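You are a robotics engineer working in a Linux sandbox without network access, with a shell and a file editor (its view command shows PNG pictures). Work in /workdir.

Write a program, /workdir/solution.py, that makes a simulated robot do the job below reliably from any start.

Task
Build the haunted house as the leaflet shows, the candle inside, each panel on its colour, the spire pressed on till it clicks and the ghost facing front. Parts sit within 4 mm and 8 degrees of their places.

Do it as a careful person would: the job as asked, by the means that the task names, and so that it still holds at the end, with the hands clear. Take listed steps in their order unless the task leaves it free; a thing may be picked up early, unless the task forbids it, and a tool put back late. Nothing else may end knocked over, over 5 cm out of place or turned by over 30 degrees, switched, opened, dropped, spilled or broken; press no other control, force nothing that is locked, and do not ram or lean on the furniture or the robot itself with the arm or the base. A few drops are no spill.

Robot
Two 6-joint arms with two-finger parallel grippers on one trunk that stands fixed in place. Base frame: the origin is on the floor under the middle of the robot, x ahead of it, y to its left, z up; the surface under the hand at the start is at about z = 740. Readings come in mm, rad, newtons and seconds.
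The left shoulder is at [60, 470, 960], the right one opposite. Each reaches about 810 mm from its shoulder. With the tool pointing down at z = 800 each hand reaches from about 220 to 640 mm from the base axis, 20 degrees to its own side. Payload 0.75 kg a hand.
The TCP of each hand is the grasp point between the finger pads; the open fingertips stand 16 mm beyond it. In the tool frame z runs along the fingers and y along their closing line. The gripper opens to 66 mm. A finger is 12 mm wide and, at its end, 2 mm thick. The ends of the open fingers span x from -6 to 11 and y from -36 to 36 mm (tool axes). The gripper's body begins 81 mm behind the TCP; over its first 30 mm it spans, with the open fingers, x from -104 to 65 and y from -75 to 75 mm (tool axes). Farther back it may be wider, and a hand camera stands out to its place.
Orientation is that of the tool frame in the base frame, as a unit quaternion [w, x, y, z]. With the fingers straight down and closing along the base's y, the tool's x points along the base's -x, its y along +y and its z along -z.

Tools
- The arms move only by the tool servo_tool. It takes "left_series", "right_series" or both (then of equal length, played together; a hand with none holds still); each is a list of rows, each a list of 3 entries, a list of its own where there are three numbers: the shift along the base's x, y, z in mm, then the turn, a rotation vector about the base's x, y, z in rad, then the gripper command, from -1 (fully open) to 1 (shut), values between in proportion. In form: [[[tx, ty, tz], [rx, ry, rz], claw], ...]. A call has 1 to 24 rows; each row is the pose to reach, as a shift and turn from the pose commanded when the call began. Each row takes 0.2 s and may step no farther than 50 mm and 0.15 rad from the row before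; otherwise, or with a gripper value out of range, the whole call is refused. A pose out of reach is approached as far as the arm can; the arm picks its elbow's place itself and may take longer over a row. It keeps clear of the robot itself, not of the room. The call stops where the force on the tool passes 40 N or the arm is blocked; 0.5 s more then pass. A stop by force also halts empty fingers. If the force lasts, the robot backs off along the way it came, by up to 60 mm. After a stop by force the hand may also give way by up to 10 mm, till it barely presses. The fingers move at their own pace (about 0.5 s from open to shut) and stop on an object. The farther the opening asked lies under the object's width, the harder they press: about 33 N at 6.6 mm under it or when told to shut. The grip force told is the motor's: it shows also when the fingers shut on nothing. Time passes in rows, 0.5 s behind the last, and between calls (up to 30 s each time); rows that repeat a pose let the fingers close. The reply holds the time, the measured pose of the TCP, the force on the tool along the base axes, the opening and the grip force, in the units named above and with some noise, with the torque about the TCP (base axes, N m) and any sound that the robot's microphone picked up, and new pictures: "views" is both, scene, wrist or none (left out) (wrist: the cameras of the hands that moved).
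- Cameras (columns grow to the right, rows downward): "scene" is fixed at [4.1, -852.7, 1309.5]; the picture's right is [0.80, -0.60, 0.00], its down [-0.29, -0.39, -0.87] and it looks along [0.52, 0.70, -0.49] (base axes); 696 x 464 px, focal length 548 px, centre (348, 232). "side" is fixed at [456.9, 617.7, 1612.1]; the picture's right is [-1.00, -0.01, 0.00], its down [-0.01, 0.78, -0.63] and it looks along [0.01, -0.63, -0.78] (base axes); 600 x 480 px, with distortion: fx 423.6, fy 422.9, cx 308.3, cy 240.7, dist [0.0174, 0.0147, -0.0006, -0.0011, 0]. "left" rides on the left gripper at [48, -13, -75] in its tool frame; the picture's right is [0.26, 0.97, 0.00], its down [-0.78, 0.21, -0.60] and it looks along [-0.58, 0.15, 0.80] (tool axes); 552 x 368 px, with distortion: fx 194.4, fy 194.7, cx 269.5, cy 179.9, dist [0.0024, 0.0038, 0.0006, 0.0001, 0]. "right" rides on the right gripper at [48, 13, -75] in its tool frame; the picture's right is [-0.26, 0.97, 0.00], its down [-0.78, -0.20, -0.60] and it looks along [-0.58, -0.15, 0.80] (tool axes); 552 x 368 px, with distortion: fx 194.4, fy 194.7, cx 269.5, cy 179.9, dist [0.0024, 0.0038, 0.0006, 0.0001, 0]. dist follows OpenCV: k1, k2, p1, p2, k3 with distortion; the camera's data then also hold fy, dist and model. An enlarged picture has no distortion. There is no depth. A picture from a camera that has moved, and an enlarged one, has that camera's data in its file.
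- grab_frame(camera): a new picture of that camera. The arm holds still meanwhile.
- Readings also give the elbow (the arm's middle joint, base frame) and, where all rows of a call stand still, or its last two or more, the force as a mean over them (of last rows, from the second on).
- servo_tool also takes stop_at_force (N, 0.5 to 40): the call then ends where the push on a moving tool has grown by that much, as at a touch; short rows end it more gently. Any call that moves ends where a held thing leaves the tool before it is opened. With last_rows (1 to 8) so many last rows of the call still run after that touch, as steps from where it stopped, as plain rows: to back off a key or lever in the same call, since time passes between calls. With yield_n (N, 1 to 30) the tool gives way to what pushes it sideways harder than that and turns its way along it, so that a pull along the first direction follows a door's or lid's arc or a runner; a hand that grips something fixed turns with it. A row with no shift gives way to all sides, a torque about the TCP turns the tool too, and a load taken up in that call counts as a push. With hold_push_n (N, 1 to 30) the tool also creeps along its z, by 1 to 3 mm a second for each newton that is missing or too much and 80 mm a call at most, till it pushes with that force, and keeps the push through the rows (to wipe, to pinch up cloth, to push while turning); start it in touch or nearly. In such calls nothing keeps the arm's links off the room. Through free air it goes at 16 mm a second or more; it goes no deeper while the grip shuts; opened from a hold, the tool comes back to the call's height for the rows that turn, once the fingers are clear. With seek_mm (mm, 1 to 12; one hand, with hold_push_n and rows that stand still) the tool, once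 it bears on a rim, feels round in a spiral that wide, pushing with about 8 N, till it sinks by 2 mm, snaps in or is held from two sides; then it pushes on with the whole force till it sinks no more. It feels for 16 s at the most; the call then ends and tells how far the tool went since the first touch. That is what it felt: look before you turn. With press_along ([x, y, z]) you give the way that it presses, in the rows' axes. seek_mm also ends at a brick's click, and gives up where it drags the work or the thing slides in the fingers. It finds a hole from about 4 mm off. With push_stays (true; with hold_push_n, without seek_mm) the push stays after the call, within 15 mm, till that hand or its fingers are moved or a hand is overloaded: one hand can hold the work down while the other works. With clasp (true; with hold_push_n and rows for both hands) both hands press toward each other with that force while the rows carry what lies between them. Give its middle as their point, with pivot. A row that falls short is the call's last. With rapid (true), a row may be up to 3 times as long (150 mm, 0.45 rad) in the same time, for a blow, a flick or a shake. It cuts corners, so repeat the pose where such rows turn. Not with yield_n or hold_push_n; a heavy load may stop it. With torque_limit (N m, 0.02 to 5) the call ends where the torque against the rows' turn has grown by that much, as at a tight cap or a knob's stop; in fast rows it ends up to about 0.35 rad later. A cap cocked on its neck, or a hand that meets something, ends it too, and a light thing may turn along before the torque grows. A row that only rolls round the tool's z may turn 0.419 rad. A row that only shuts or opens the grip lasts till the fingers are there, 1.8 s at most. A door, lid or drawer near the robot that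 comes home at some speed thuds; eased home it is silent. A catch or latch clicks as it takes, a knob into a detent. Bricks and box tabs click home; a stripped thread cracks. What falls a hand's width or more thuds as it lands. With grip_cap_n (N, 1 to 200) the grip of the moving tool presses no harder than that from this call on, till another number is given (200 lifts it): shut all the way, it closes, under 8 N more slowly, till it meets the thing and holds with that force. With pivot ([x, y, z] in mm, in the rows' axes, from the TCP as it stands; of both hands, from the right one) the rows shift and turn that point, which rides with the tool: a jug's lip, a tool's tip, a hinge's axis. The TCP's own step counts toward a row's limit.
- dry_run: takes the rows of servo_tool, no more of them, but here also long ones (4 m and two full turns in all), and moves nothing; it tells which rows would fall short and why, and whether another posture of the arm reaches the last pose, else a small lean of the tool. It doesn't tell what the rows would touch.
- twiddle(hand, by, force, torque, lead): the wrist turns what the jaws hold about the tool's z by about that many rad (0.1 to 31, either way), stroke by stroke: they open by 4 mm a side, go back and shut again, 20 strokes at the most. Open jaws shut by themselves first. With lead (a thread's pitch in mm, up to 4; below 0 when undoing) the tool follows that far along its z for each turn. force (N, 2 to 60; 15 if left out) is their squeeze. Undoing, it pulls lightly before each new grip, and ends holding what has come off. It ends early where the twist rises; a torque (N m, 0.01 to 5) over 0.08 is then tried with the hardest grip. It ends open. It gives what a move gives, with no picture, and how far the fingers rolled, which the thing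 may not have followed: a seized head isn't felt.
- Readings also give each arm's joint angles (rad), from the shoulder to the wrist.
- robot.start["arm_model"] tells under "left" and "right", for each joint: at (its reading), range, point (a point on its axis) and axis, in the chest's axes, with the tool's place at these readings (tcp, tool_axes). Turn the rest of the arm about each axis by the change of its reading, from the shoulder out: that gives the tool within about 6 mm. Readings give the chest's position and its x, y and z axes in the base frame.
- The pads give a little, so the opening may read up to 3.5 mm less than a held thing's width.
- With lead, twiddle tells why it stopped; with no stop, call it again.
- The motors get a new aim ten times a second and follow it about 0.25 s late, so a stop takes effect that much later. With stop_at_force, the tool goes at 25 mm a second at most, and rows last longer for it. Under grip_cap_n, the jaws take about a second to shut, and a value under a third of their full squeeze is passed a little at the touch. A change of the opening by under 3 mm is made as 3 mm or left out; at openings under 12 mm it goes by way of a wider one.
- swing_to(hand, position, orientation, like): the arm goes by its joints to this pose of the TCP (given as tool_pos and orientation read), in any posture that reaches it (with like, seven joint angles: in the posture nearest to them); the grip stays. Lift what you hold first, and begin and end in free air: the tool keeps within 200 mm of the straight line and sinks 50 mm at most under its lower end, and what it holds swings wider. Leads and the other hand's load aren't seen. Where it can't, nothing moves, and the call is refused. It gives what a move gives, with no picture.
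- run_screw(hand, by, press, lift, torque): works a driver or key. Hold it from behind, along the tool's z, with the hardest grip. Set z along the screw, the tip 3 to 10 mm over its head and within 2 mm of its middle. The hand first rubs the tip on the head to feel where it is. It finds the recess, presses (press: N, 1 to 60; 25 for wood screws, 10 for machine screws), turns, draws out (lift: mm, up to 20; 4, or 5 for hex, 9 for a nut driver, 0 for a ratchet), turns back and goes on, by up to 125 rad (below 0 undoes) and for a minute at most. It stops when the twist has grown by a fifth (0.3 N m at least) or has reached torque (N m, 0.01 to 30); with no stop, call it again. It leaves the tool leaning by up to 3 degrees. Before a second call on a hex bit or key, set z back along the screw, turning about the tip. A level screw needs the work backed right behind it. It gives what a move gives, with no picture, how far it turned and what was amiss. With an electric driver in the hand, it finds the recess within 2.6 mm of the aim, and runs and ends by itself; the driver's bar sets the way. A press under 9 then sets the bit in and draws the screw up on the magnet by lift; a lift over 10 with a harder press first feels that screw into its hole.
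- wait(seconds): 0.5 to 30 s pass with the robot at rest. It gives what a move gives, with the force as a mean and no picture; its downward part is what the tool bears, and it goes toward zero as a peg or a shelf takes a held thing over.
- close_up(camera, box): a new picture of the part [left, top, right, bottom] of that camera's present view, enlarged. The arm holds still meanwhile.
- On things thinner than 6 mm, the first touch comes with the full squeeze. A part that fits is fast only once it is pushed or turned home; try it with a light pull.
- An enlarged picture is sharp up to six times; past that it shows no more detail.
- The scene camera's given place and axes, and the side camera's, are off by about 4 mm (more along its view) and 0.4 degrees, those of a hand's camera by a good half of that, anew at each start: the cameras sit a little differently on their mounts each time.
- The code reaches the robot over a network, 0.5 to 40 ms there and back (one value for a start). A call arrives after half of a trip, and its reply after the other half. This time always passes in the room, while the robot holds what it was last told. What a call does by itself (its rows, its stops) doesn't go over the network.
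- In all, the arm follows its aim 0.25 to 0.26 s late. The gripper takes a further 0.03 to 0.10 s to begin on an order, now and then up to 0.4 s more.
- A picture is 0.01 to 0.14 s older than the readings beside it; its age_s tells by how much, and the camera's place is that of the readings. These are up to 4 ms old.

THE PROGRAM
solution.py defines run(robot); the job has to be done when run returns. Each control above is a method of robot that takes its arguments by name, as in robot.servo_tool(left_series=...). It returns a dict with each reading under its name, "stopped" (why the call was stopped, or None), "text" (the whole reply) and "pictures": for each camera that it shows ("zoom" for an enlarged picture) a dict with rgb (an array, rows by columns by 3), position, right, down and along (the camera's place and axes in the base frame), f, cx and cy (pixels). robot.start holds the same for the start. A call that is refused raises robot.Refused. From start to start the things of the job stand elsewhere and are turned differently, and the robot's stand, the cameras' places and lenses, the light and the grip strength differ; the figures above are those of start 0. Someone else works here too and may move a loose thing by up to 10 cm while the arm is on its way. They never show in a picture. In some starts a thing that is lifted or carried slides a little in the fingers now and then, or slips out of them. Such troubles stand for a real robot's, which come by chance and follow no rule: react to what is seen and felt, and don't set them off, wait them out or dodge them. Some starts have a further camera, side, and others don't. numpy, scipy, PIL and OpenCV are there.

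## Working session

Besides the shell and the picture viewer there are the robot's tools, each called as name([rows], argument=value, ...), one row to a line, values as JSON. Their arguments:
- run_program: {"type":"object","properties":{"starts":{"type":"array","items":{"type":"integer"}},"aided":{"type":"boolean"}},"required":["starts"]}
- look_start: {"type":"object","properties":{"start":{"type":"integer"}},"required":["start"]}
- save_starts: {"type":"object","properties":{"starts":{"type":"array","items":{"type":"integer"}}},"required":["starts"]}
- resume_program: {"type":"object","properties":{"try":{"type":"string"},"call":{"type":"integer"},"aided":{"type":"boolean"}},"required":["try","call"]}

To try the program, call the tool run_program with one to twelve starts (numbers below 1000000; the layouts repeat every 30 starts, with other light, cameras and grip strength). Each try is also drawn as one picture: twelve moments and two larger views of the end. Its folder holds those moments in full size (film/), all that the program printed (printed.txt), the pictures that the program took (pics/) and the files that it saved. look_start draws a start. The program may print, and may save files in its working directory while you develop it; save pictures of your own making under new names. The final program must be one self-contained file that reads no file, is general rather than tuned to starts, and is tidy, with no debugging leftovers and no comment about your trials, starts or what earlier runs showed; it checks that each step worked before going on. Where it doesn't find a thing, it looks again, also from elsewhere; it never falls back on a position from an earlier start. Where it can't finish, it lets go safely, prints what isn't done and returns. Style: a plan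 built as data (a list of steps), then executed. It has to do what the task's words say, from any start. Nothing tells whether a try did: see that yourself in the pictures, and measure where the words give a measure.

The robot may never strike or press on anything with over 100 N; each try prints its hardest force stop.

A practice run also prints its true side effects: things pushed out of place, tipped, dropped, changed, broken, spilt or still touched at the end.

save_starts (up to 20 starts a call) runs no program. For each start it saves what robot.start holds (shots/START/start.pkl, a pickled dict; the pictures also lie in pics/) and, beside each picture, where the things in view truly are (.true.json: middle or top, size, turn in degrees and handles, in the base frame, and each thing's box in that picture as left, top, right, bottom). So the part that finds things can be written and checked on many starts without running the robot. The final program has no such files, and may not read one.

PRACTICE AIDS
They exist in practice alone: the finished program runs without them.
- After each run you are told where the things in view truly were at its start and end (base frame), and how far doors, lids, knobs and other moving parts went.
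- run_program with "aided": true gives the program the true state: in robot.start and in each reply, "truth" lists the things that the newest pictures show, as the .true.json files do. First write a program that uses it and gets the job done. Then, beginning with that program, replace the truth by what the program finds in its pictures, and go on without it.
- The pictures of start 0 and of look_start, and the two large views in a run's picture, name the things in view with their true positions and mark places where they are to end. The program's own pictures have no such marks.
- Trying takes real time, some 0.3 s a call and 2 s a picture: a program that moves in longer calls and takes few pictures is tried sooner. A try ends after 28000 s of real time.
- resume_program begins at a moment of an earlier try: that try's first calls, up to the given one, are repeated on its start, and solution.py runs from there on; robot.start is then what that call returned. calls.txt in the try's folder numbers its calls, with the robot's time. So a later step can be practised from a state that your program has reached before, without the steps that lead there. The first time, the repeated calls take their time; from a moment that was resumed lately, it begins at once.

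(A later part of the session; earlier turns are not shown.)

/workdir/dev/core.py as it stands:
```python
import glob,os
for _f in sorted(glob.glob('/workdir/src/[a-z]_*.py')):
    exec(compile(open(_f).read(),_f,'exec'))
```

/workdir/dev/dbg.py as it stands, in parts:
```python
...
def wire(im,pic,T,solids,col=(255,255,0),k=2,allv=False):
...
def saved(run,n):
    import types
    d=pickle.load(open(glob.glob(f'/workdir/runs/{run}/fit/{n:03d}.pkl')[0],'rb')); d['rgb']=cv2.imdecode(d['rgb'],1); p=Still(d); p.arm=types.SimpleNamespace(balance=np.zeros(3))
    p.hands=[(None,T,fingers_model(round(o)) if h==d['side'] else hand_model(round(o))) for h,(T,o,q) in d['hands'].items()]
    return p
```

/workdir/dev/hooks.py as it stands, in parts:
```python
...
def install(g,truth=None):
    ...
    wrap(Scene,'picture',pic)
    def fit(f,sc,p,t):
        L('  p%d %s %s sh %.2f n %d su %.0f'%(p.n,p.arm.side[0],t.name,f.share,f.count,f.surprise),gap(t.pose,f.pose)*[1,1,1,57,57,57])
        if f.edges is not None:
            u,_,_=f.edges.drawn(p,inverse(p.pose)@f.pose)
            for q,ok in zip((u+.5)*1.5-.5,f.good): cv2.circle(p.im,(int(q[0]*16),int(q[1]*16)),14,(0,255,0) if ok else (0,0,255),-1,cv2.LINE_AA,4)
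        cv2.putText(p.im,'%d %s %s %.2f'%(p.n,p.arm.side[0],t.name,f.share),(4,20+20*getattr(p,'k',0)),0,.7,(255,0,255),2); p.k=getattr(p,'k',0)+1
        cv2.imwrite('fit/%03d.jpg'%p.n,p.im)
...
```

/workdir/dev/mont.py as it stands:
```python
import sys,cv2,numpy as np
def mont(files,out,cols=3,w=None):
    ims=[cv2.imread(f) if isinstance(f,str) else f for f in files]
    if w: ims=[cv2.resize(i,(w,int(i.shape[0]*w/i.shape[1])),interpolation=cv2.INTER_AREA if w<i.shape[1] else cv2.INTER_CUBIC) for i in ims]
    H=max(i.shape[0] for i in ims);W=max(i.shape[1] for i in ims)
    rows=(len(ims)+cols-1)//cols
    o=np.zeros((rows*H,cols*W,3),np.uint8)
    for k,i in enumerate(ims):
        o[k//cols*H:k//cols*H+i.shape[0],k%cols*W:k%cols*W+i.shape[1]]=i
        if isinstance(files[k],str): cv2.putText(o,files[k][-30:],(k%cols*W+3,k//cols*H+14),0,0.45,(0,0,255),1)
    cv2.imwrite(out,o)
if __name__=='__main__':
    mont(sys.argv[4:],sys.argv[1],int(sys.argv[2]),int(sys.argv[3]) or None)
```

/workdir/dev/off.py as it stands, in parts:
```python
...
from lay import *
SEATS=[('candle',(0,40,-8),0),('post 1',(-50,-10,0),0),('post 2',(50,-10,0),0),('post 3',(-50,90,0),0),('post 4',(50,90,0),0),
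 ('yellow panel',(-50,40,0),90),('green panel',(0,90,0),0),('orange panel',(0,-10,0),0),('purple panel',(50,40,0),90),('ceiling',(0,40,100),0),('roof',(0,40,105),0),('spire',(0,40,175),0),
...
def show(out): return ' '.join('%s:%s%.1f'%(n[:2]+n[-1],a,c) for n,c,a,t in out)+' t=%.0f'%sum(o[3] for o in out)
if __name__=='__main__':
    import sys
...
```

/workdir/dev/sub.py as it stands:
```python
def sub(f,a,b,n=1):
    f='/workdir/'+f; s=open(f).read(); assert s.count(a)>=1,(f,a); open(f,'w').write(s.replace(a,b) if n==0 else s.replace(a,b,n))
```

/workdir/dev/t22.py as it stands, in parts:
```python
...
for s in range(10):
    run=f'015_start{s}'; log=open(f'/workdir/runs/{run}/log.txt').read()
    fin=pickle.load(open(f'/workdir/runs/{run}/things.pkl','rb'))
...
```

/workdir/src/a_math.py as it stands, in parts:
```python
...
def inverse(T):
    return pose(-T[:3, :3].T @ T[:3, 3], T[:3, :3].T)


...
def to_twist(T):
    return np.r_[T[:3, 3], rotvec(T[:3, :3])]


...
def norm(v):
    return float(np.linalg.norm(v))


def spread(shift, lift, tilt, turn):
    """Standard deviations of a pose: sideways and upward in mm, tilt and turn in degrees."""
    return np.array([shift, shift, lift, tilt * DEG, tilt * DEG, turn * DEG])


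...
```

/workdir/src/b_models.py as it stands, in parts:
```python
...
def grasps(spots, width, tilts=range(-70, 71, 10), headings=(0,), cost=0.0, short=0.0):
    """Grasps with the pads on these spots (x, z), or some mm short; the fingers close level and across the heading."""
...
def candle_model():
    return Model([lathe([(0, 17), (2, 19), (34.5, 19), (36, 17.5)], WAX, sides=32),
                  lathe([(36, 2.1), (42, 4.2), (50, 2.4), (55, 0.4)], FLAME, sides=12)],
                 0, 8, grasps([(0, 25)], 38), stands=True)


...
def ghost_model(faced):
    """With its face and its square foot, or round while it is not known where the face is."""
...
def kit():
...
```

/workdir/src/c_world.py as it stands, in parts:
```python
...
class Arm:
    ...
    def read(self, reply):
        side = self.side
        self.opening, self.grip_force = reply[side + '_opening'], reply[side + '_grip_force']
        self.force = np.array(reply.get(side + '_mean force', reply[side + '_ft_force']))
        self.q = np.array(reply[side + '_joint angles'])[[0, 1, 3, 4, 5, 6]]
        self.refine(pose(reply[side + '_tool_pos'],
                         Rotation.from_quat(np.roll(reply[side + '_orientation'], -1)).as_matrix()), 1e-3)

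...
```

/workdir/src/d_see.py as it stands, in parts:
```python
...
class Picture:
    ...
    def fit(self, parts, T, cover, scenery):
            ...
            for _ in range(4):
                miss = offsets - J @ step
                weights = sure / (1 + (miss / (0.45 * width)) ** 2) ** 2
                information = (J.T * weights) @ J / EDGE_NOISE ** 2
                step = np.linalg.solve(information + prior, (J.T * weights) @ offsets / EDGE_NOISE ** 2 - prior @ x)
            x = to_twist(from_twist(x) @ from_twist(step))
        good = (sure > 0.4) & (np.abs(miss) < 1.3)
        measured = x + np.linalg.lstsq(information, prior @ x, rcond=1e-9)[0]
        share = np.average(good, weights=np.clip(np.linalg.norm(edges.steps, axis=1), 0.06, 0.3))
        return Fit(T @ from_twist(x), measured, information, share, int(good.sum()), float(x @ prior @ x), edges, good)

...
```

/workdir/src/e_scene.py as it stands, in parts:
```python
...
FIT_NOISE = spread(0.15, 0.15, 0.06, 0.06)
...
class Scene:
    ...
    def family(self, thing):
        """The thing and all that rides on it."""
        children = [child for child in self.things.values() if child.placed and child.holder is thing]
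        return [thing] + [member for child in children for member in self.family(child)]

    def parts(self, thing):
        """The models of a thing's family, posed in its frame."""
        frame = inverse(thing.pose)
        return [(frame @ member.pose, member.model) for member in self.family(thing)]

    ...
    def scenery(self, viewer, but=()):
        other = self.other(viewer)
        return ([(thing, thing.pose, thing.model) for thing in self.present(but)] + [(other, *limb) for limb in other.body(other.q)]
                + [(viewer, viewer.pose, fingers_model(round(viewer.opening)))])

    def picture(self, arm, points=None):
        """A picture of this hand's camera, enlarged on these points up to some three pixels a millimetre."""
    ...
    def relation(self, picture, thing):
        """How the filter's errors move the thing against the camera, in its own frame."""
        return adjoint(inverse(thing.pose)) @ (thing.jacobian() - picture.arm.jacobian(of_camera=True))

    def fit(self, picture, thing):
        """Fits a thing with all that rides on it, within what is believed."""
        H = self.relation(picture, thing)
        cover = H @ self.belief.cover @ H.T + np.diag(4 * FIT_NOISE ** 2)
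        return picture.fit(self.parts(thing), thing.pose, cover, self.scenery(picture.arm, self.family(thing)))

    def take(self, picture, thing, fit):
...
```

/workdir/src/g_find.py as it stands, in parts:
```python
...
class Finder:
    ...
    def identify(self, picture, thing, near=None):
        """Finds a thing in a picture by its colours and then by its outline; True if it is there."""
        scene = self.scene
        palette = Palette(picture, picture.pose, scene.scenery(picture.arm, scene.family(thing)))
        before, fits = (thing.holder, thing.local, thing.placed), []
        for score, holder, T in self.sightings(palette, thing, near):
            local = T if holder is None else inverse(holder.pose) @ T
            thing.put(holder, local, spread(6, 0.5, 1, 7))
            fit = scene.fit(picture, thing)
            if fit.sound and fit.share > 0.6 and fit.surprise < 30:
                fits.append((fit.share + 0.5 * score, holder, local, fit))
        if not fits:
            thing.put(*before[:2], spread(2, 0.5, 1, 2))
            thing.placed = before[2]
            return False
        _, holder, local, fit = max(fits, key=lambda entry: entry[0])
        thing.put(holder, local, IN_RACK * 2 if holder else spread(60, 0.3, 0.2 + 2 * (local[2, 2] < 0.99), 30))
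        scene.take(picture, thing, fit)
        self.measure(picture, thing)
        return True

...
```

```bash
cd /workdir; sed -n '/===== candle/,$p' runs/016_start0/log.txt | cut -c1-150; for s in 8 7 4; do tail -22 runs/016_start$s/log.txt | head -12| cut -c1-150; done
```

```text
 138 ===== candle 62
 138 route 1.367028276064442 ['left']
 148   p28 l candle sh 0.75 n 62 su 0 [-0.1  0.1 -0.1  0.   0.  -0.2]
 150   p29 l candle sh 0.80 n 74 su 0 [-0.1 -0.  -0.2  0.  -0.  -0.3]
 154   p30 l candle sh 0.65 n 59 su 1 [-0.5  0.1 -0.2  0.1  0.   0.2]
 157   p31 l candle sh 0.69 n 44 su 0 [0.4 0.3 0.9 0.1 0.  0. ]
 160   p32 l candle sh 0.67 n 40 su 0 [ 0.  -0.  -0.  -0.  -0.2  0. ]
 173   p33 l base sh 0.99 n 487 su 1 [-0.2  0.7 -0.7  0.   0.  -0. ]
 173   p33 l candle sh 0.95 n 62 su 0 [-0.2  0.4  0.2  0.2 -0.   0. ]
 174   p34 r base sh 1.00 n 571 su 3 [ 0.   2.2  1.4 -0.1  0.   0. ]
 174   p34 r candle sh 0.97 n 44 su 1 [ 0.2 -0.5 -0.5  0.   0.1 -0.1]
 180   p35 l base sh 0.99 n 434 su 1 [ 0.1  0.4 -0.5  0.   0.   0. ]
 180   p35 l candle sh 0.95 n 61 su 0 [-0.2  0.4  0.4  0.1  0.   0. ]
 181   p36 r base sh 1.00 n 548 su 0 [-0.1 -0.1 -0.1 -0.1  0.  -0. ]
 181   p36 r candle sh 1.00 n 45 su 2 [ 0.1 -0.6 -0.6 -0.1 -0.   0. ]
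 181 miss [  0.2  -0.4 -13.8] [ 0.2 -0.  -0. ]
 183    at 0 left [ 1.2 -1.4  6.3] [-5.8  8.   7.3]
 185    at 0 left [-0.9  0.7 -4.1] [ 3.  -3.6  2.5]
 190   p37 l base sh 0.80 n 474 su 1 [ 0.2  0.3 -0.3 -0.   0.1  0. ]
 190   p37 l candle sh 1.00 n 82 su 14 [-0.4  1.  -5.6 -0.3 -0.2  0. ]
 190   p38 r base sh 0.94 n 617 su 0 [-0.1  0.2 -0.2 -0.  -0.  -0. ]
 190   p38 r candle sh 1.00 n 59 su 1 [ 0.2 -0.5 -0.6  0.1  0.2 -0.2]
 190 placed [-0.3  0.8 -5.7 -0.3 -0.1 -0.1]
 190 ===== post 1 94
 191 route 0.0099793433903107 ['right']
 198   p39 r post rack sh 0.81 n 334 su 5 [-1.5 -0.5 -2.2 -0.   0.2 -0. ]
 198   p39 r post 1 sh 0.69 n 61 su 0 [ 0.1  0.1 -0.   0.1 -0.1 -0. ]
 200   p40 r post rack sh 0.88 n 271 su 1 [-0.5 -0.3 -0.7  0.   0.1  0. ]
 200   p40 r post 1 sh 0.73 n 69 su 0 [ 0.1 -0.  -0.1  0.  -0.   0. ]
 204   p41 r post rack sh 0.90 n 267 su 0 [-0.3 -0.2 -0.2 -0.   0.  -0. ]
 204   p41 r post 1 sh 0.78 n 74 su 0 [ 0. -0. -0.  0.  0.  0.]
 209   p42 r post 1 sh 0.60 n 35 su 0 [-1.2 -0.8 -0.4 -0.6  0.2  0.2]
 213   p43 r post 1 sh 0.65 n 43 su 0 [-0.4  0.2  0.1  0.1  0.1  0.2]
 224   p44 r base sh 1.00 n 285 su 0 [ 0.5  0.2  0.2  0.  -0.   0.1]
 224   p44 r post 1 sh 0.59 n 38 su 0 [ 0.1  0.2  0.1  0.2 -0.1 -0. ]
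 225   p45 l base sh 0.95 n 436 su 2 [ 0.5 -1.1  0.7  0.  -0.1  0.1]
 225   p45 l post 1 sh 1.00 n 58 su 0 [ 0.  -0.2  0.1 -0.1  0.1 -0.5]
 231   p46 r base sh 0.99 n 265 su 0 [-0.   0.3 -0.   0.   0.   0. ]
 231   p46 r post 1 sh 0.55 n 36 su 0 [-0.3 -0.2  0.1 -0.   0.1  0. ]
 232   p47 l base sh 0.95 n 418 su 0 [-0.1 -0.1 -0.1  0.  -0.  -0. ]
 232   p47 l post 1 sh 0.98 n 56 su 0 [ 0.2  0.1 -0.1 -0.  -0.  -0.3]
 232 miss [  0.5   0.3 -17.8] [0.  0.  0.4]
 235    at 0 left [-0.2  0.1  0.9] [0.2 0.9 1.4]
 236    at 0 left [0.2 0.3 0.1] [-1.8 -2.4 10.9]
 241   p48 r base sh 0.94 n 454 su 0 [0.2 0.1 0.2 0.1 0.  0. ]
 241   p48 r post 1 sh 0.74 n 81 su 0 [ 0.  -0.   0.2  0.1 -0.1  0.4]
 241   p49 l base sh 0.91 n 509 su 1 [ 0.   0.  -0.4 -0.   0.   0. ]
 241   p49 l post 1 sh 0.78 n 87 su 0 [ 0.2 -0.1 -0.2 -0.1  0.  -0.3]
 241 placed [ 0.1 -0.  -0.   0.1 -0.1  0.1]
 241 ===== post 2 125
 242 route 0.01933965990824764 ['right']
 246   p50 r post rack sh 0.79 n 406 su 1 [-0.   0.1 -0.7  0.   0.1 -0.1]
 246   p50 r post 2 sh 0.73 n 65 su 0 [ 0.2 -0.  -0.  -0.  -0.1  0. ]
 247   p51 r post rack sh 0.90 n 375 su 1 [-0.3 -0.4 -0.4  0.   0.1 -0. ]
 247   p51 r post 2 sh 0.80 n 79 su 0 [0.  0.  0.  0.  0.  0.1]
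 250   p52 r post rack sh 0.90 n 361 su 1 [ 0.   0.2 -0.4  0.   0.  -0. ]
 250   p52 r post 2 sh 0.82 n 84 su 0 [ 0.  0. -0.  0.  0.  0.]
 254   p53 r post 2 sh 0.79 n 48 su 0 [ 0.2 -0.4 -0.3 -0.3 -0.1  0. ]
 258   p54 r post 2 sh 0.88 n 64 su 0 [-0.1  0.1 -0.1  0.   0.1  0.3]
 265   p55 r base sh 0.93 n 347 su 1 [ 0.  -0.3  0.4 -0.  -0.  -0. ]
 265   p55 r post 2 sh 0.74 n 53 su 0 [-0.2 -0.2 -0.  -0.1  0.1  0.3]
 266   p56 l base sh 0.90 n 581 su 0 [ 0.1 -0.2 -0.  -0.  -0.1 -0. ]
 266   p56 l post 2 sh 1.00 n 64 su 0 [ 0.3  0.1 -0.   0.1 -0.2 -0.5]
 271   p57 r base sh 0.94 n 339 su 0 [-0.  -0.   0.1 -0.   0.   0. ]
 271   p57 r post 2 sh 0.74 n 54 su 0 [-0.1 -0.   0.  -0.   0.1  0.1]
 272   p58 l base sh 0.92 n 573 su 0 [-0.   0.1 -0.1 -0.  -0.   0. ]
 272   p58 l post 2 sh 1.00 n 61 su 0 [ 0.1  0.1 -0.1  0.1 -0.1 -0.3]
 272 miss [ -0.3   0.8 -17. ] [-0.1  0.1  0.4]
 275    at 0 left [-0.4 -0.3 -0.1] [0.3 0.1 8.3]
 281   p59 r base sh 0.94 n 432 su 1 [-0.1  0.   0.3  0.1  0.1 -0.1]
 281   p59 r post 2 sh 0.78 n 95 su 0 [ 0.  -0.4  0.4  0.3 -0.3 -0.4]
 281   p60 l base sh 0.92 n 645 su 1 [ 0.2  0.3 -0.2 -0.1 -0.   0.1]
 281   p60 l post 2 sh 0.90 n 107 su 0 [ 0.  -0.2 -0.3 -0.2  0.1 -0.2]
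 281 placed [ 0.  -0.5  0.1  0.1 -0.1 -0.6]
 281 ===== post 3 154
 282 route 0.9401750475057282 ['right']
 287   p61 r post rack sh 0.82 n 287 su 2 [ 0.8 -1.2  0.2  0.   0.2  0. ]
 287   p61 r post 3 sh 0.54 n 53 su 0 [-0.  -0.1  0.1 -0.   0.1 -0.1]
 287   p61 r post 3 sh 0.54 n 53 su 0 [-0.  -0.1  0.1 -0.   0.1 -0.1]
 287 Traceback (most recent call last):
  File "solution.py", line 19, in run
    ha.take(t,H[0])
    ~~~~~~~^^^^^^^^
  File "/workdir/src/i_handle.py", line 107, in take
    self.reach(arm, thing, hold.grasp, STANDOFF)
    ~~~~~~~~~~^^^^^^^^^^^^^^^^^^^^^^^^^^^^^^^^^^
  File "/workdir/src/i_handle.py", line 87, in reach
    raise Lost(f'the {thing.name} is not where it was')
core.Lost: the post 3 is not where it was

 370   p84 r post 3 sh 0.83 n 107 su 0 [-0.2 -0.2  0.1  0.1  0.   0.2]
 370   p85 l base sh 0.96 n 657 su 0 [ 0.3  0.3 -0.1  0.   0.   0. ]
 370   p85 l post 3 sh 0.83 n 110 su 1 [ 0.1 -0.3 -0.3 -0.2 -0.1 -0.1]
 370 placed [-0.1 -0.3 -0.  -0.1 -0.   0.1]
 370 ===== post 4 208
 371 route 0.9412472562229897 ['right']
 376   p86 r post rack sh 0.79 n 201 su 1 [ 0.8 -0.3  0.3  0.1  0.1  0. ]
 376   p86 r post 4 sh 0.60 n 57 su 0 [ 0.1 -0.   0.1  0.1  0.  -0.1]
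 379   p87 r post rack sh 0.81 n 177 su 0 [ 0.  -0.1  0.1  0.  -0.   0.1]
 379   p87 r post 4 sh 0.54 n 42 su 0 [ 0.  -0.   0.1  0.  -0.   0.1]
 379   p87 r post 4 sh 0.54 n 42 su 0 [ 0.  -0.   0.1  0.  -0.   0.1]
 379 Traceback (most recent call last):
 425   p93 l post 4 sh 0.86 n 84 su 0 [ 0.  -0.2  0.2  0.  -0.  -0.2]
 425 placed [ 0.1  0.2 -0.3  0.  -0.1 -0. ]
 425 ===== yellow panel 243
 425 route 1.834420042941002 ['left']
 434   p94 l panel rack sh 0.49 n 217 su 8 [-1.3  0.2  0.4  0.2 -0.5  0.2]
 434   p94 l panel rack sh 0.55 n 242 su 20 [-0.6  1.2  1.9  0.2 -1.  -0.2]
 434   p94 l yellow panel sh 1.00 n 81 su 2 [ 0.9  0.3  0.1  0.4 -2.  -0.5]
 436   p95 l panel rack sh 0.49 n 77 su 1 [ 0.6  0.3  0.3  0.  -0.2  0.2]
 436   p95 l panel rack sh 0.49 n 77 su 1 [ 0.5  0.5  0.4  0.  -0.2  0.2]
 436   p95 l yellow panel sh 0.55 n 62 su 0 [ 0.3  0.4  0.1 -0.  -0.   0.2]
 436   p95 l yellow panel sh 0.55 n 62 su 0 [ 0.2  0.5  0.1  0.  -0.   0.3]
 436 Traceback (most recent call last):
 474    at 0 left [0.  0.  0.2] [0.5 1.4 2.2]
 477   p103 r base sh 0.94 n 575 su 0 [ 0.3 -0.7 -0.1 -0.  -0.  -0. ]
 477   p103 r post 4 sh 0.74 n 61 su 0 [-0.   0.   0.  -0.  -0.   0.4]
 478   p104 l base sh 0.93 n 623 su 0 [-0.   0.2  0.1 -0.  -0.1  0. ]
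 478   p104 l post 4 sh 0.83 n 85 su 0 [ 0.2 -0.1 -0.1 -0.  -0.1 -0.3]
 478 placed [ 0.1 -0.1 -0.  -0.1 -0.1  0.1]
 478 ===== yellow panel 286
 478 route 4.391176499064506 ['left']
 483   p105 l panel rack sh 0.62 n 359 su 8 [-2.6 -0.  -0.7  0.1 -0.2  0.2]
 483   p105 l yellow panel sh 0.42 n 59 su 0 [ 0.4 -0.4 -0.1  0.3 -0.4 -0.1]
 483   p105 l yellow panel sh 0.55 n 78 su 4 [ 3.8 -1.4 -0.  -0.2 -2.4 -0.3]
 483 Traceback (most recent call last):
```

```bash
cd /workdir; python dev/mont.py v/a.png 2 828 runs/016_start0/fit/061.jpg runs/016_start8/fit/087.jpg runs/016_start7/fit/094.jpg runs/016_start7/fit/095.jpg runs/016_start4/fit/105.jpg runs/016_start0/fit/037.jpg
```

```text
(no output)
```

View /workdir/v/a.png

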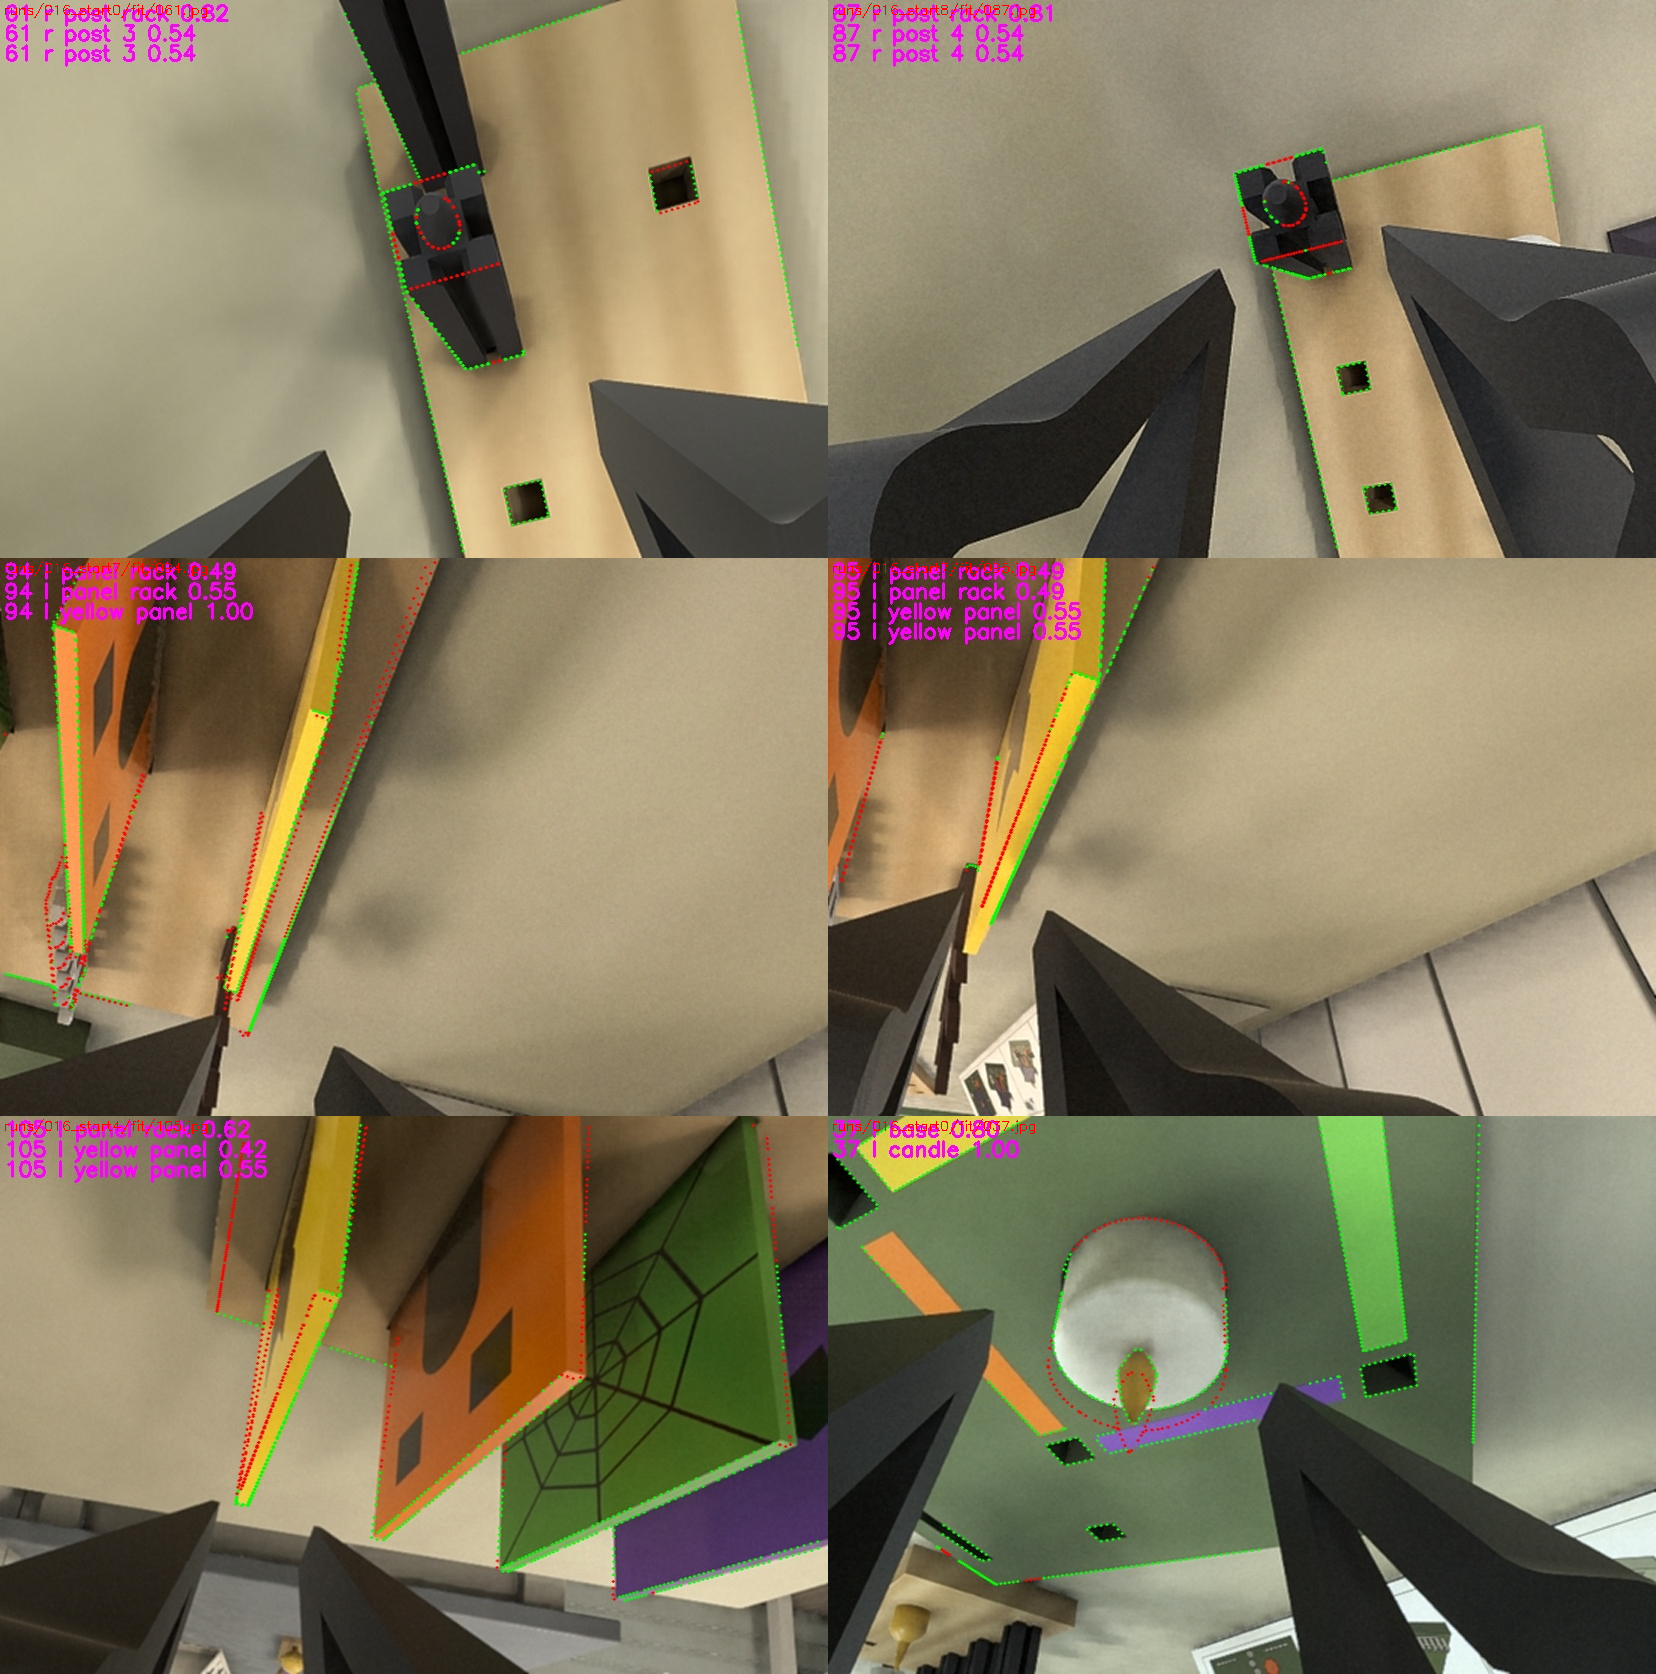

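```bash
cd /workdir/dev; cat > t30.py <<'E'
from dbg import *
K=kit()
ims=[]
for run,n in (('016_start7',94),('016_start4',105)):
    p=saved(run,n); th=p.d['things']; k=3
    im=cv2.resize(p.rgb[:,:,::-1],None,fx=k,fy=k,interpolation=cv2.INTER_CUBIC)
    for name in ['panel rack','yellow panel','orange panel','green panel','purple panel','fence 1','fence 2','tree']:
        sc=[(None,th[m],K[m]) for m in th if m!=name]+p.hands
        cov=np.diag(spread(2,2,2,2)**2)
        f=p.fit([(np.eye(4),K[name])],th[name],cov,sc)
        print(run,name,round(f.share,2),f.count,to_twist(inverse(th[name])@f.pose)*[1,1,1,57,57,57])
        wire(im,p,f.pose,K[name].solids,k=k)
    ims.append(im[:, :1100] if n==94 else im[:,400:1500])
cv2.imwrite('../v/a.png',np.hstack(ims))
E
python t30.py
```

```text
016_start7 panel rack 0.53 121 [ 0.38  0.76 -0.63 -0.79  0.25 -0.51]
016_start7 yellow panel 0.99 80 [-0.19  0.99 -0.09  2.    0.51 -0.54]
016_start7 orange panel 0.88 133 [ 0.18  0.65  1.06  1.71  0.01 -0.28]
016_start7 green panel 0.0 0 [0. 0. 0. 0. 0. 0.]
016_start7 purple panel 0.0 0 [0. 0. 0. 0. 0. 0.]
016_start7 fence 1 0.0 0 [0. 0. 0. 0. 0. 0.]
016_start7 fence 2 0.61 37 [ 0.26  0.37  0.3  -0.16  0.35 -0.69]
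016_start7 tree 0.0 0 [0. 0. 0. 0. 0. 0.]
016_start4 panel rack 0.59 137 [-0.78  1.92 -1.42 -0.01  0.12  0.04]
016_start4 yellow panel 0.55 76 [-0.29 -1.29 -0.72 -2.57 -0.53 -0.18]
016_start4 orange panel 0.99 162 [ 0.24  1.15 -1.09  2.74  0.52 -0.24]
016_start4 green panel 0.98 175 [-0.44  0.1  -1.53  2.6   0.7  -0.57]
016_start4 purple panel 0.98 96 [ 0.85 -0.46 -1.05  1.71  0.43 -0.07]
016_start4 fence 1 0.0 0 [0. 0. 0. 0. 0. 0.]
016_start4 fence 2 0.0 0 [0. 0. 0. 0. 0. 0.]
016_start4 tree 0.0 0 [0. 0. 0. 0. 0. 0.]
```

View /workdir/v/a.png

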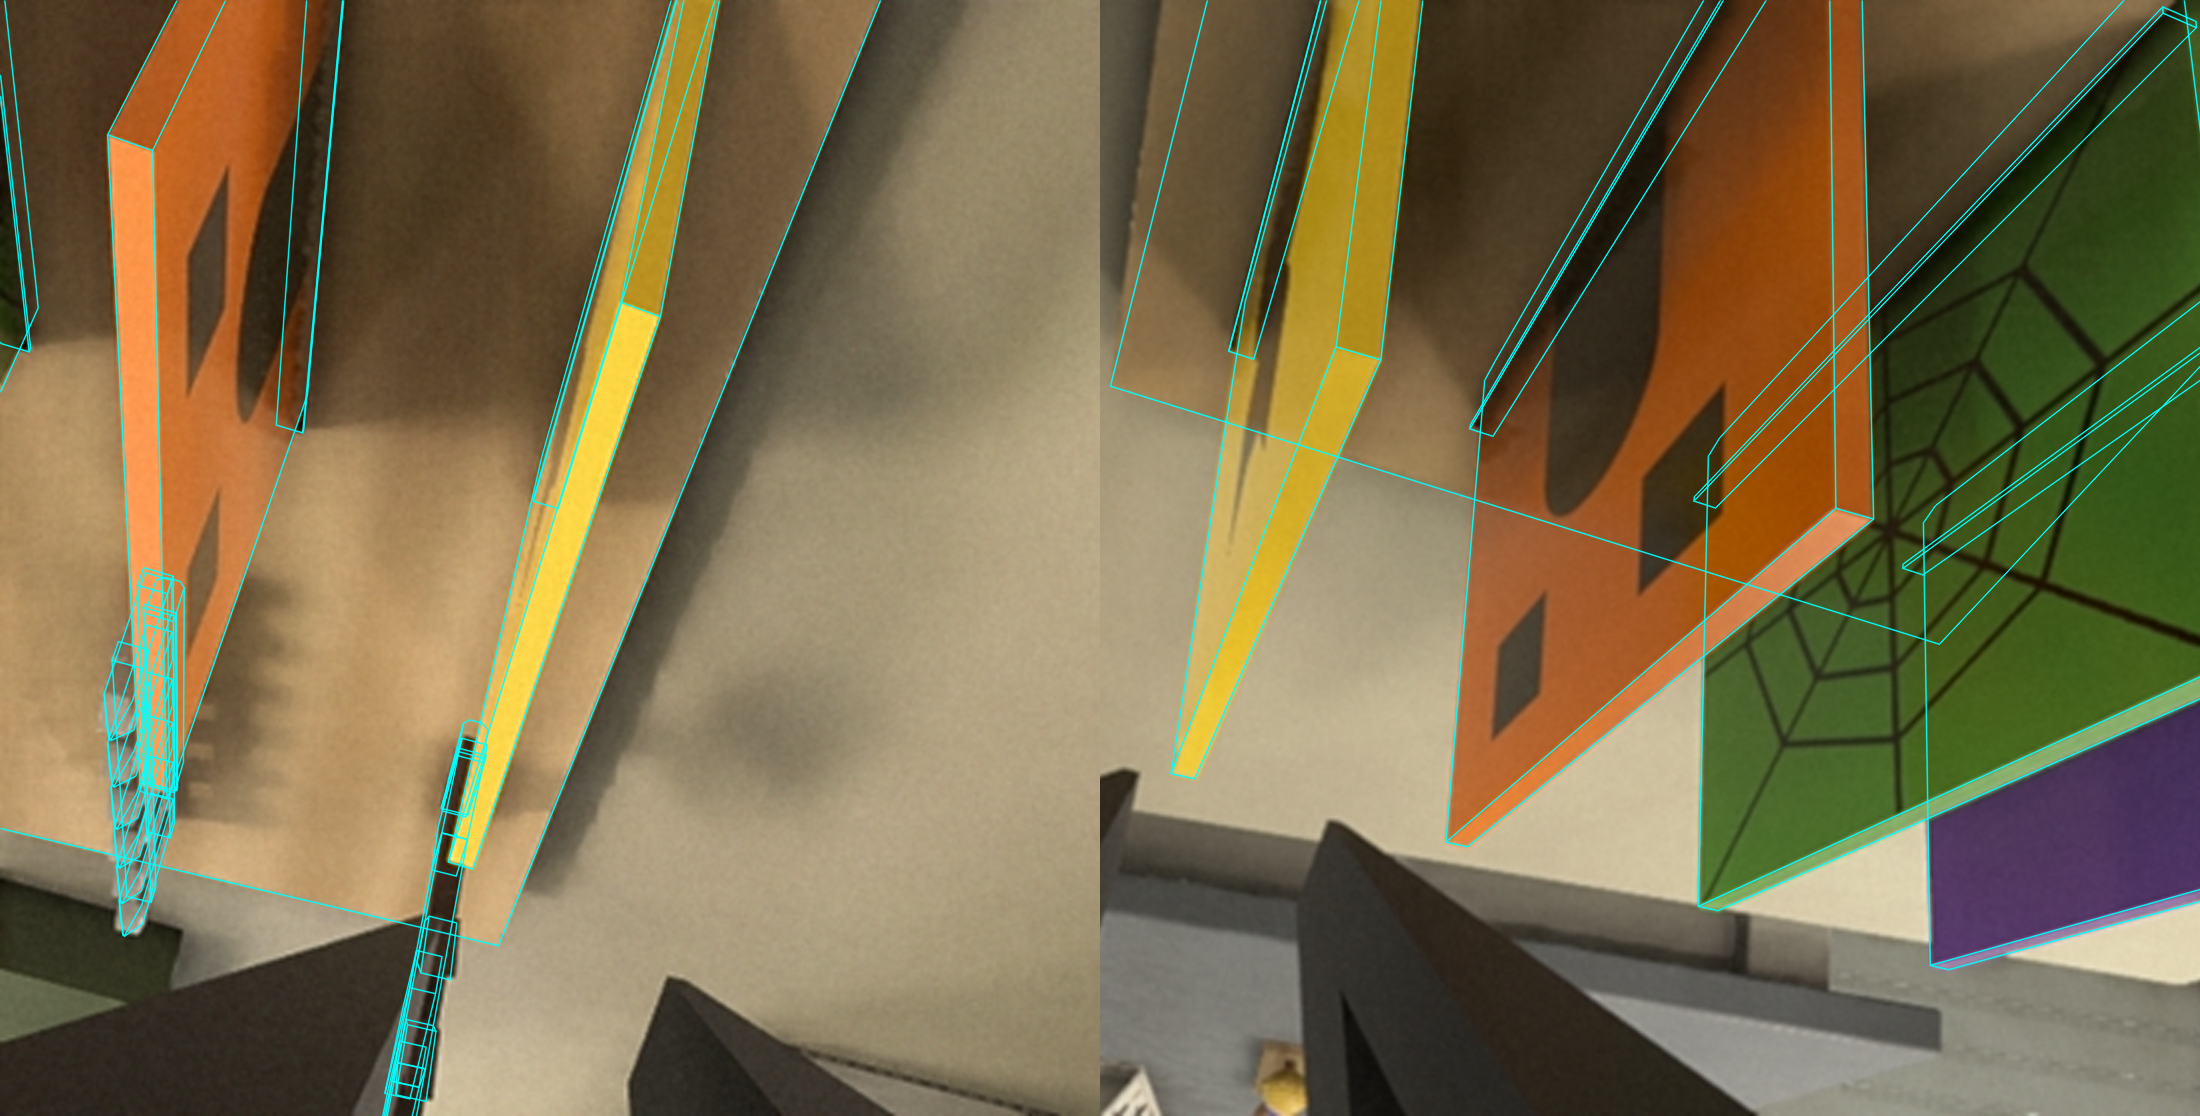

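```bash
cd /workdir; python - <<'E'
import sys; sys.path.insert(0,'/workdir/dev')
from sub import sub
sub('src/d_see.py','''        share = np.average(good, weights=np.clip(np.linalg.norm(edges.steps, axis=1), 0.06, 0.3))
''','''        contrast = np.clip(np.linalg.norm(edges.steps, axis=1), 0.06, 0.3) * (edges.steps.std(1) > 1e-6)
        share = np.average(good, weights=contrast + 0.01)
''')
sub('src/e_scene.py','''    def fit(self, picture, thing):
        """Fits a thing with all that rides on it, within what is believed."""
        H = self.relation(picture, thing)
        cover = H @ self.belief.cover @ H.T + np.diag(4 * FIT_NOISE ** 2)
        return picture.fit(self.parts(thing), thing.pose, cover, self.scenery(picture.arm, self.family(thing)))
''','''    def fit(self, picture, thing, laden=False):
        """Fits a thing, alone or with all that rides on it, within what is believed."""
        H, count = self.relation(picture, thing), None if laden else 1
        cover = H @ self.belief.cover @ H.T + np.diag(4 * FIT_NOISE ** 2)
        return picture.fit(self.parts(thing)[:count], thing.pose, cover, self.scenery(picture.arm, self.family(thing)[:count]))
''')
sub('src/g_find.py','fit = scene.fit(picture, thing)','fit = scene.fit(picture, thing, laden=True)')
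sub('dev/hooks.py','def fit(f,sc,p,t):','def fit(f,sc,p,t,laden=False):')
sub('src/b_models.py','0, 8, grasps([(0, 25)], 38)','0, 13, grasps([(0, 26)], 38)')
sub('solution.py','(0,40,-8)','(0,40,-13)')
sub('dev/off.py','(0,40,-8)','(0,40,-13)')
E
cat > dev/refit.py <<'E'
"refits logged pictures: refit.py run [minpic]"
from dbg import *
import sys,re
K=kit(); K['ghost']=ghost_model(True)
def refit(run,n,name,cov=np.diag(spread(1.5,1.5,1.5,1.5)**2)):
    p=saved(run,n); th=p.d['things']
    sc=[(None,th[m],K[m]) for m in th if m!=name]+p.hands
    return p,p.fit([(np.eye(4),K[name])],th[name],cov,sc)
if __name__=='__main__':
  for run in sys.argv[1:]:
    text=open(glob.glob(f'/workdir/runs/{run}/log.txt')[0]).read(); text=text[text.index('====='):]
    out={}
    for n,name,sh in dict(((n,name),(n,name,sh)) for n,name,sh in re.findall(r' p(\d+) \w (.*?) sh (\S+)',text)).values():
        if name=='base': continue
        p,f=refit(run,int(n),name); out.setdefault(name,[]).append('%s:%s>%.2f/%d'%(n,sh[1:],f.share,f.count))
    for k,v in out.items(): print(run,k,' '.join(v))
E
cd dev; python refit.py 016_start0 016_start4 016_start7
```

```text
016_start0 candle 28:.75>0.75/62 29:.80>0.80/74 30:.65>0.65/60 31:.69>0.68/43 32:.67>0.67/40 33:.95>0.94/64 34:.97>0.97/40 35:.95>0.97/63 36:.00>1.00/45 37:.00>1.00/86 38:.00>0.98/61
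016_start0 post rack 39:.81>1.00/73 40:.88>1.00/67 41:.90>1.00/65 50:.79>0.99/161 51:.90>0.98/153 52:.90>0.96/144 61:.82>0.92/199
016_start0 post 1 39:.69>0.83/53 40:.73>0.91/57 41:.78>0.92/66 42:.60>0.86/41 43:.65>0.89/42 44:.59>0.93/40 45:.00>1.00/63 46:.55>0.81/33 47:.98>0.98/56 48:.74>0.93/77 49:.78>0.91/87
016_start0 post 2 50:.73>0.96/65 51:.80>0.96/69 52:.82>0.94/81 53:.79>0.99/50 54:.88>0.97/63 55:.74>0.99/52 56:.00>1.00/64 57:.74>0.97/53 58:.00>1.00/61 59:.78>0.96/96 60:.90>0.95/97
016_start0 post 3 61:.54>0.83/55
016_start4 candle 32:.76>0.76/82 33:.68>0.68/87 34:.56>0.57/66 35:.60>0.59/39 36:.61>0.61/37 37:.96>0.96/65 38:.98>1.00/64 39:.95>0.95/65 40:.98>0.98/60 41:.00>1.00/60 42:.00>1.00/87
016_start4 post rack 43:.82>1.00/79 44:.89>0.99/73 45:.90>1.00/73 58:.98>0.98/55 59:.95>1.00/49 60:.98>1.00/36 81:.83>0.99/191 82:.87>1.00/202 83:.92>0.97/189 92:.91>1.00/185 93:.91>1.00/183 94:.93>1.00/177
016_start4 post 1 43:.80>0.92/68 44:.79>0.93/74 45:.79>0.91/78 46:.76>0.91/53 47:.84>0.99/58 48:.80>0.93/52 49:.94>0.98/61 50:.80>0.97/55 51:.94>1.00/59 52:.81>0.95/55 53:.94>1.00/60 54:.82>0.97/54 55:.93>1.00/57 56:.85>0.95/79 57:.84>0.93/99
016_start4 post 2 58:.00>1.00/90 59:.99>1.00/88 60:.98>0.99/95 61:.98>0.98/42 62:.98>0.98/43 63:.98>1.00/43 64:.00>1.00/46 65:.98>0.98/44 66:.94>0.96/66 67:.00>1.00/44 68:.90>0.94/65 69:.00>0.98/43 70:.93>0.98/67 71:.98>0.98/42 72:.94>0.98/67 73:.98>0.98/41 74:.96>0.96/66 75:.98>0.98/43 76:.94>0.96/63 77:.98>0.98/41 78:.94>0.96/65 79:.98>0.98/89 80:.89>0.95/95
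016_start4 post 3 81:.66>0.82/63 82:.66>0.90/69 83:.74>0.94/81 84:.68>0.94/41 85:.70>0.94/44 86:.63>0.87/34 87:.95>1.00/54 88:.63>0.91/40 89:.94>0.98/57 90:.64>0.91/50 91:.79>0.91/96
016_start4 post 4 92:.74>0.92/72 93:.74>0.92/74 94:.79>0.89/84 95:.77>0.95/56 96:.82>0.97/53 97:.73>0.97/51 98:.89>1.00/50 99:.74>0.95/52 100:.88>0.98/47 101:.71>0.99/54 102:.88>0.95/42 103:.74>0.93/72 104:.83>0.96/85
016_start4 panel rack 105:.62>0.57/134
016_start4 yellow panel 105:.55>0.71/77
016_start7 candle 33:.81>0.81/92 34:.89>0.89/112 35:.79>0.79/90 36:.70>0.72/47 37:.60>0.60/39 38:.00>1.00/63 39:.86>0.94/34 40:.00>1.00/56 41:.94>0.97/32 42:.99>0.99/81 43:.00>1.00/53
016_start7 post rack 44:.69>1.00/71 45:.80>1.00/70 46:.83>0.99/70 59:.79>1.00/144 60:.84>0.98/132 61:.90>1.00/132 70:.80>0.99/205 71:.86>1.00/190 72:.89>0.98/182 81:.88>0.98/169 82:.88>0.99/168 83:.89>0.99/165
016_start7 post 1 44:.61>0.78/35 45:.72>0.93/52 46:.64>0.87/58 47:.61>0.89/37 48:.64>0.91/38 49:.63>0.98/38 50:.99>0.99/89 51:.62>0.93/36 52:.93>0.99/77 53:.55>0.95/30 54:.95>0.99/83 55:.65>0.90/33 56:.92>0.99/83 57:.63>0.88/54 58:.81>0.89/130
016_start7 post 2 59:.67>0.89/62 60:.76>0.92/67 61:.83>0.92/95 62:.86>0.97/51 63:.88>1.00/59 64:.76>0.99/53 65:.99>0.98/95 66:.79>0.97/52 67:.92>0.99/92 68:.78>0.90/83 69:.82>0.92/140
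016_start7 post 3 70:.58>0.80/38 71:.63>0.87/55 72:.65>0.89/63 73:.67>0.96/38 74:.67>0.98/36 75:.68>0.99/40 76:.96>1.00/48 77:.71>0.96/40 78:.94>0.96/47 79:.68>0.93/52 80:.83>0.96/85
016_start7 post 4 81:.66>0.92/59 82:.69>0.92/68 83:.74>0.92/73 84:.73>0.95/45 85:.83>0.99/51 86:.75>0.92/42 87:.87>0.98/50 88:.75>0.99/47 89:.86>1.00/47 90:.75>0.97/50 91:.83>0.98/48 92:.73>0.92/61 93:.86>0.93/82
016_start7 panel rack 94:.55>0.52/119 95:.49>0.69/17
016_start7 yellow panel 94:.00>1.00/81 95:.55>0.73/62
```

```bash
cd /workdir; python dev/mont.py v/a.png 2 828 runs/016_start4/fit/03{4,6}.jpg runs/016_start7/fit/037.jpg runs/016_start4/fit/066.jpg; sed -n '/===== post 2/,/===== post 3/p' runs/016_start4/log.txt | grep -v ' p[0-9]'
```

```text
 279 ===== post 2 149
 279 route 1.2643070192716734 ['right']
 320 miss [  0.3   0.9 -17.3] [ 0.3 -0.2 -0.3]
 323 miss [ -0.6  -0.3 -17.7] [-0.2 -0.  -0.1]
 326    at 0 left [ 1.8  3.1 13.1] [-3.9 -4.8  7.1]
 329    at 0 left [ 0.9  2.9 12.7] [-3.4 -3.2 14.1]
 332    at 0 left [ 1.6  3.9 12.6] [-3.  -4.9 17.8]
 340 miss [  1.6   0.5 -18.7] [ 0.3 -1.1  0. ]
 346 miss [ -1.4  -0.9 -18.5] [ 0.1  0.1 -0.1]
 349 miss [ -0.3   0.4 -18.7] [-0.  -0.1  0. ]
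 351    at 0 left [ 1.7  3.6 12.7] [-3.2 -5.2  7.2]
 354    at 0 left [ 0.9  3.8 12.6] [-0.5  2.1 14.7]
 356    at 0 left [ 0.9  3.5 12.5] [-1.6  0.2 18.1]
 364 miss [  1.5   1.6 -16.8] [ 0.1 -1.1 -0.3]
 369 miss [ -0.5  -0.1 -17.9] [-0.2  0.   0.1]
 371    at 0 left [-0.3  0.5 -0.2] [-3.4 -6.6  3.3]
 377 placed [ 0.4 -0.  -0.  -0.  -0.1 -0.2]
 377 ===== post 3 216
```

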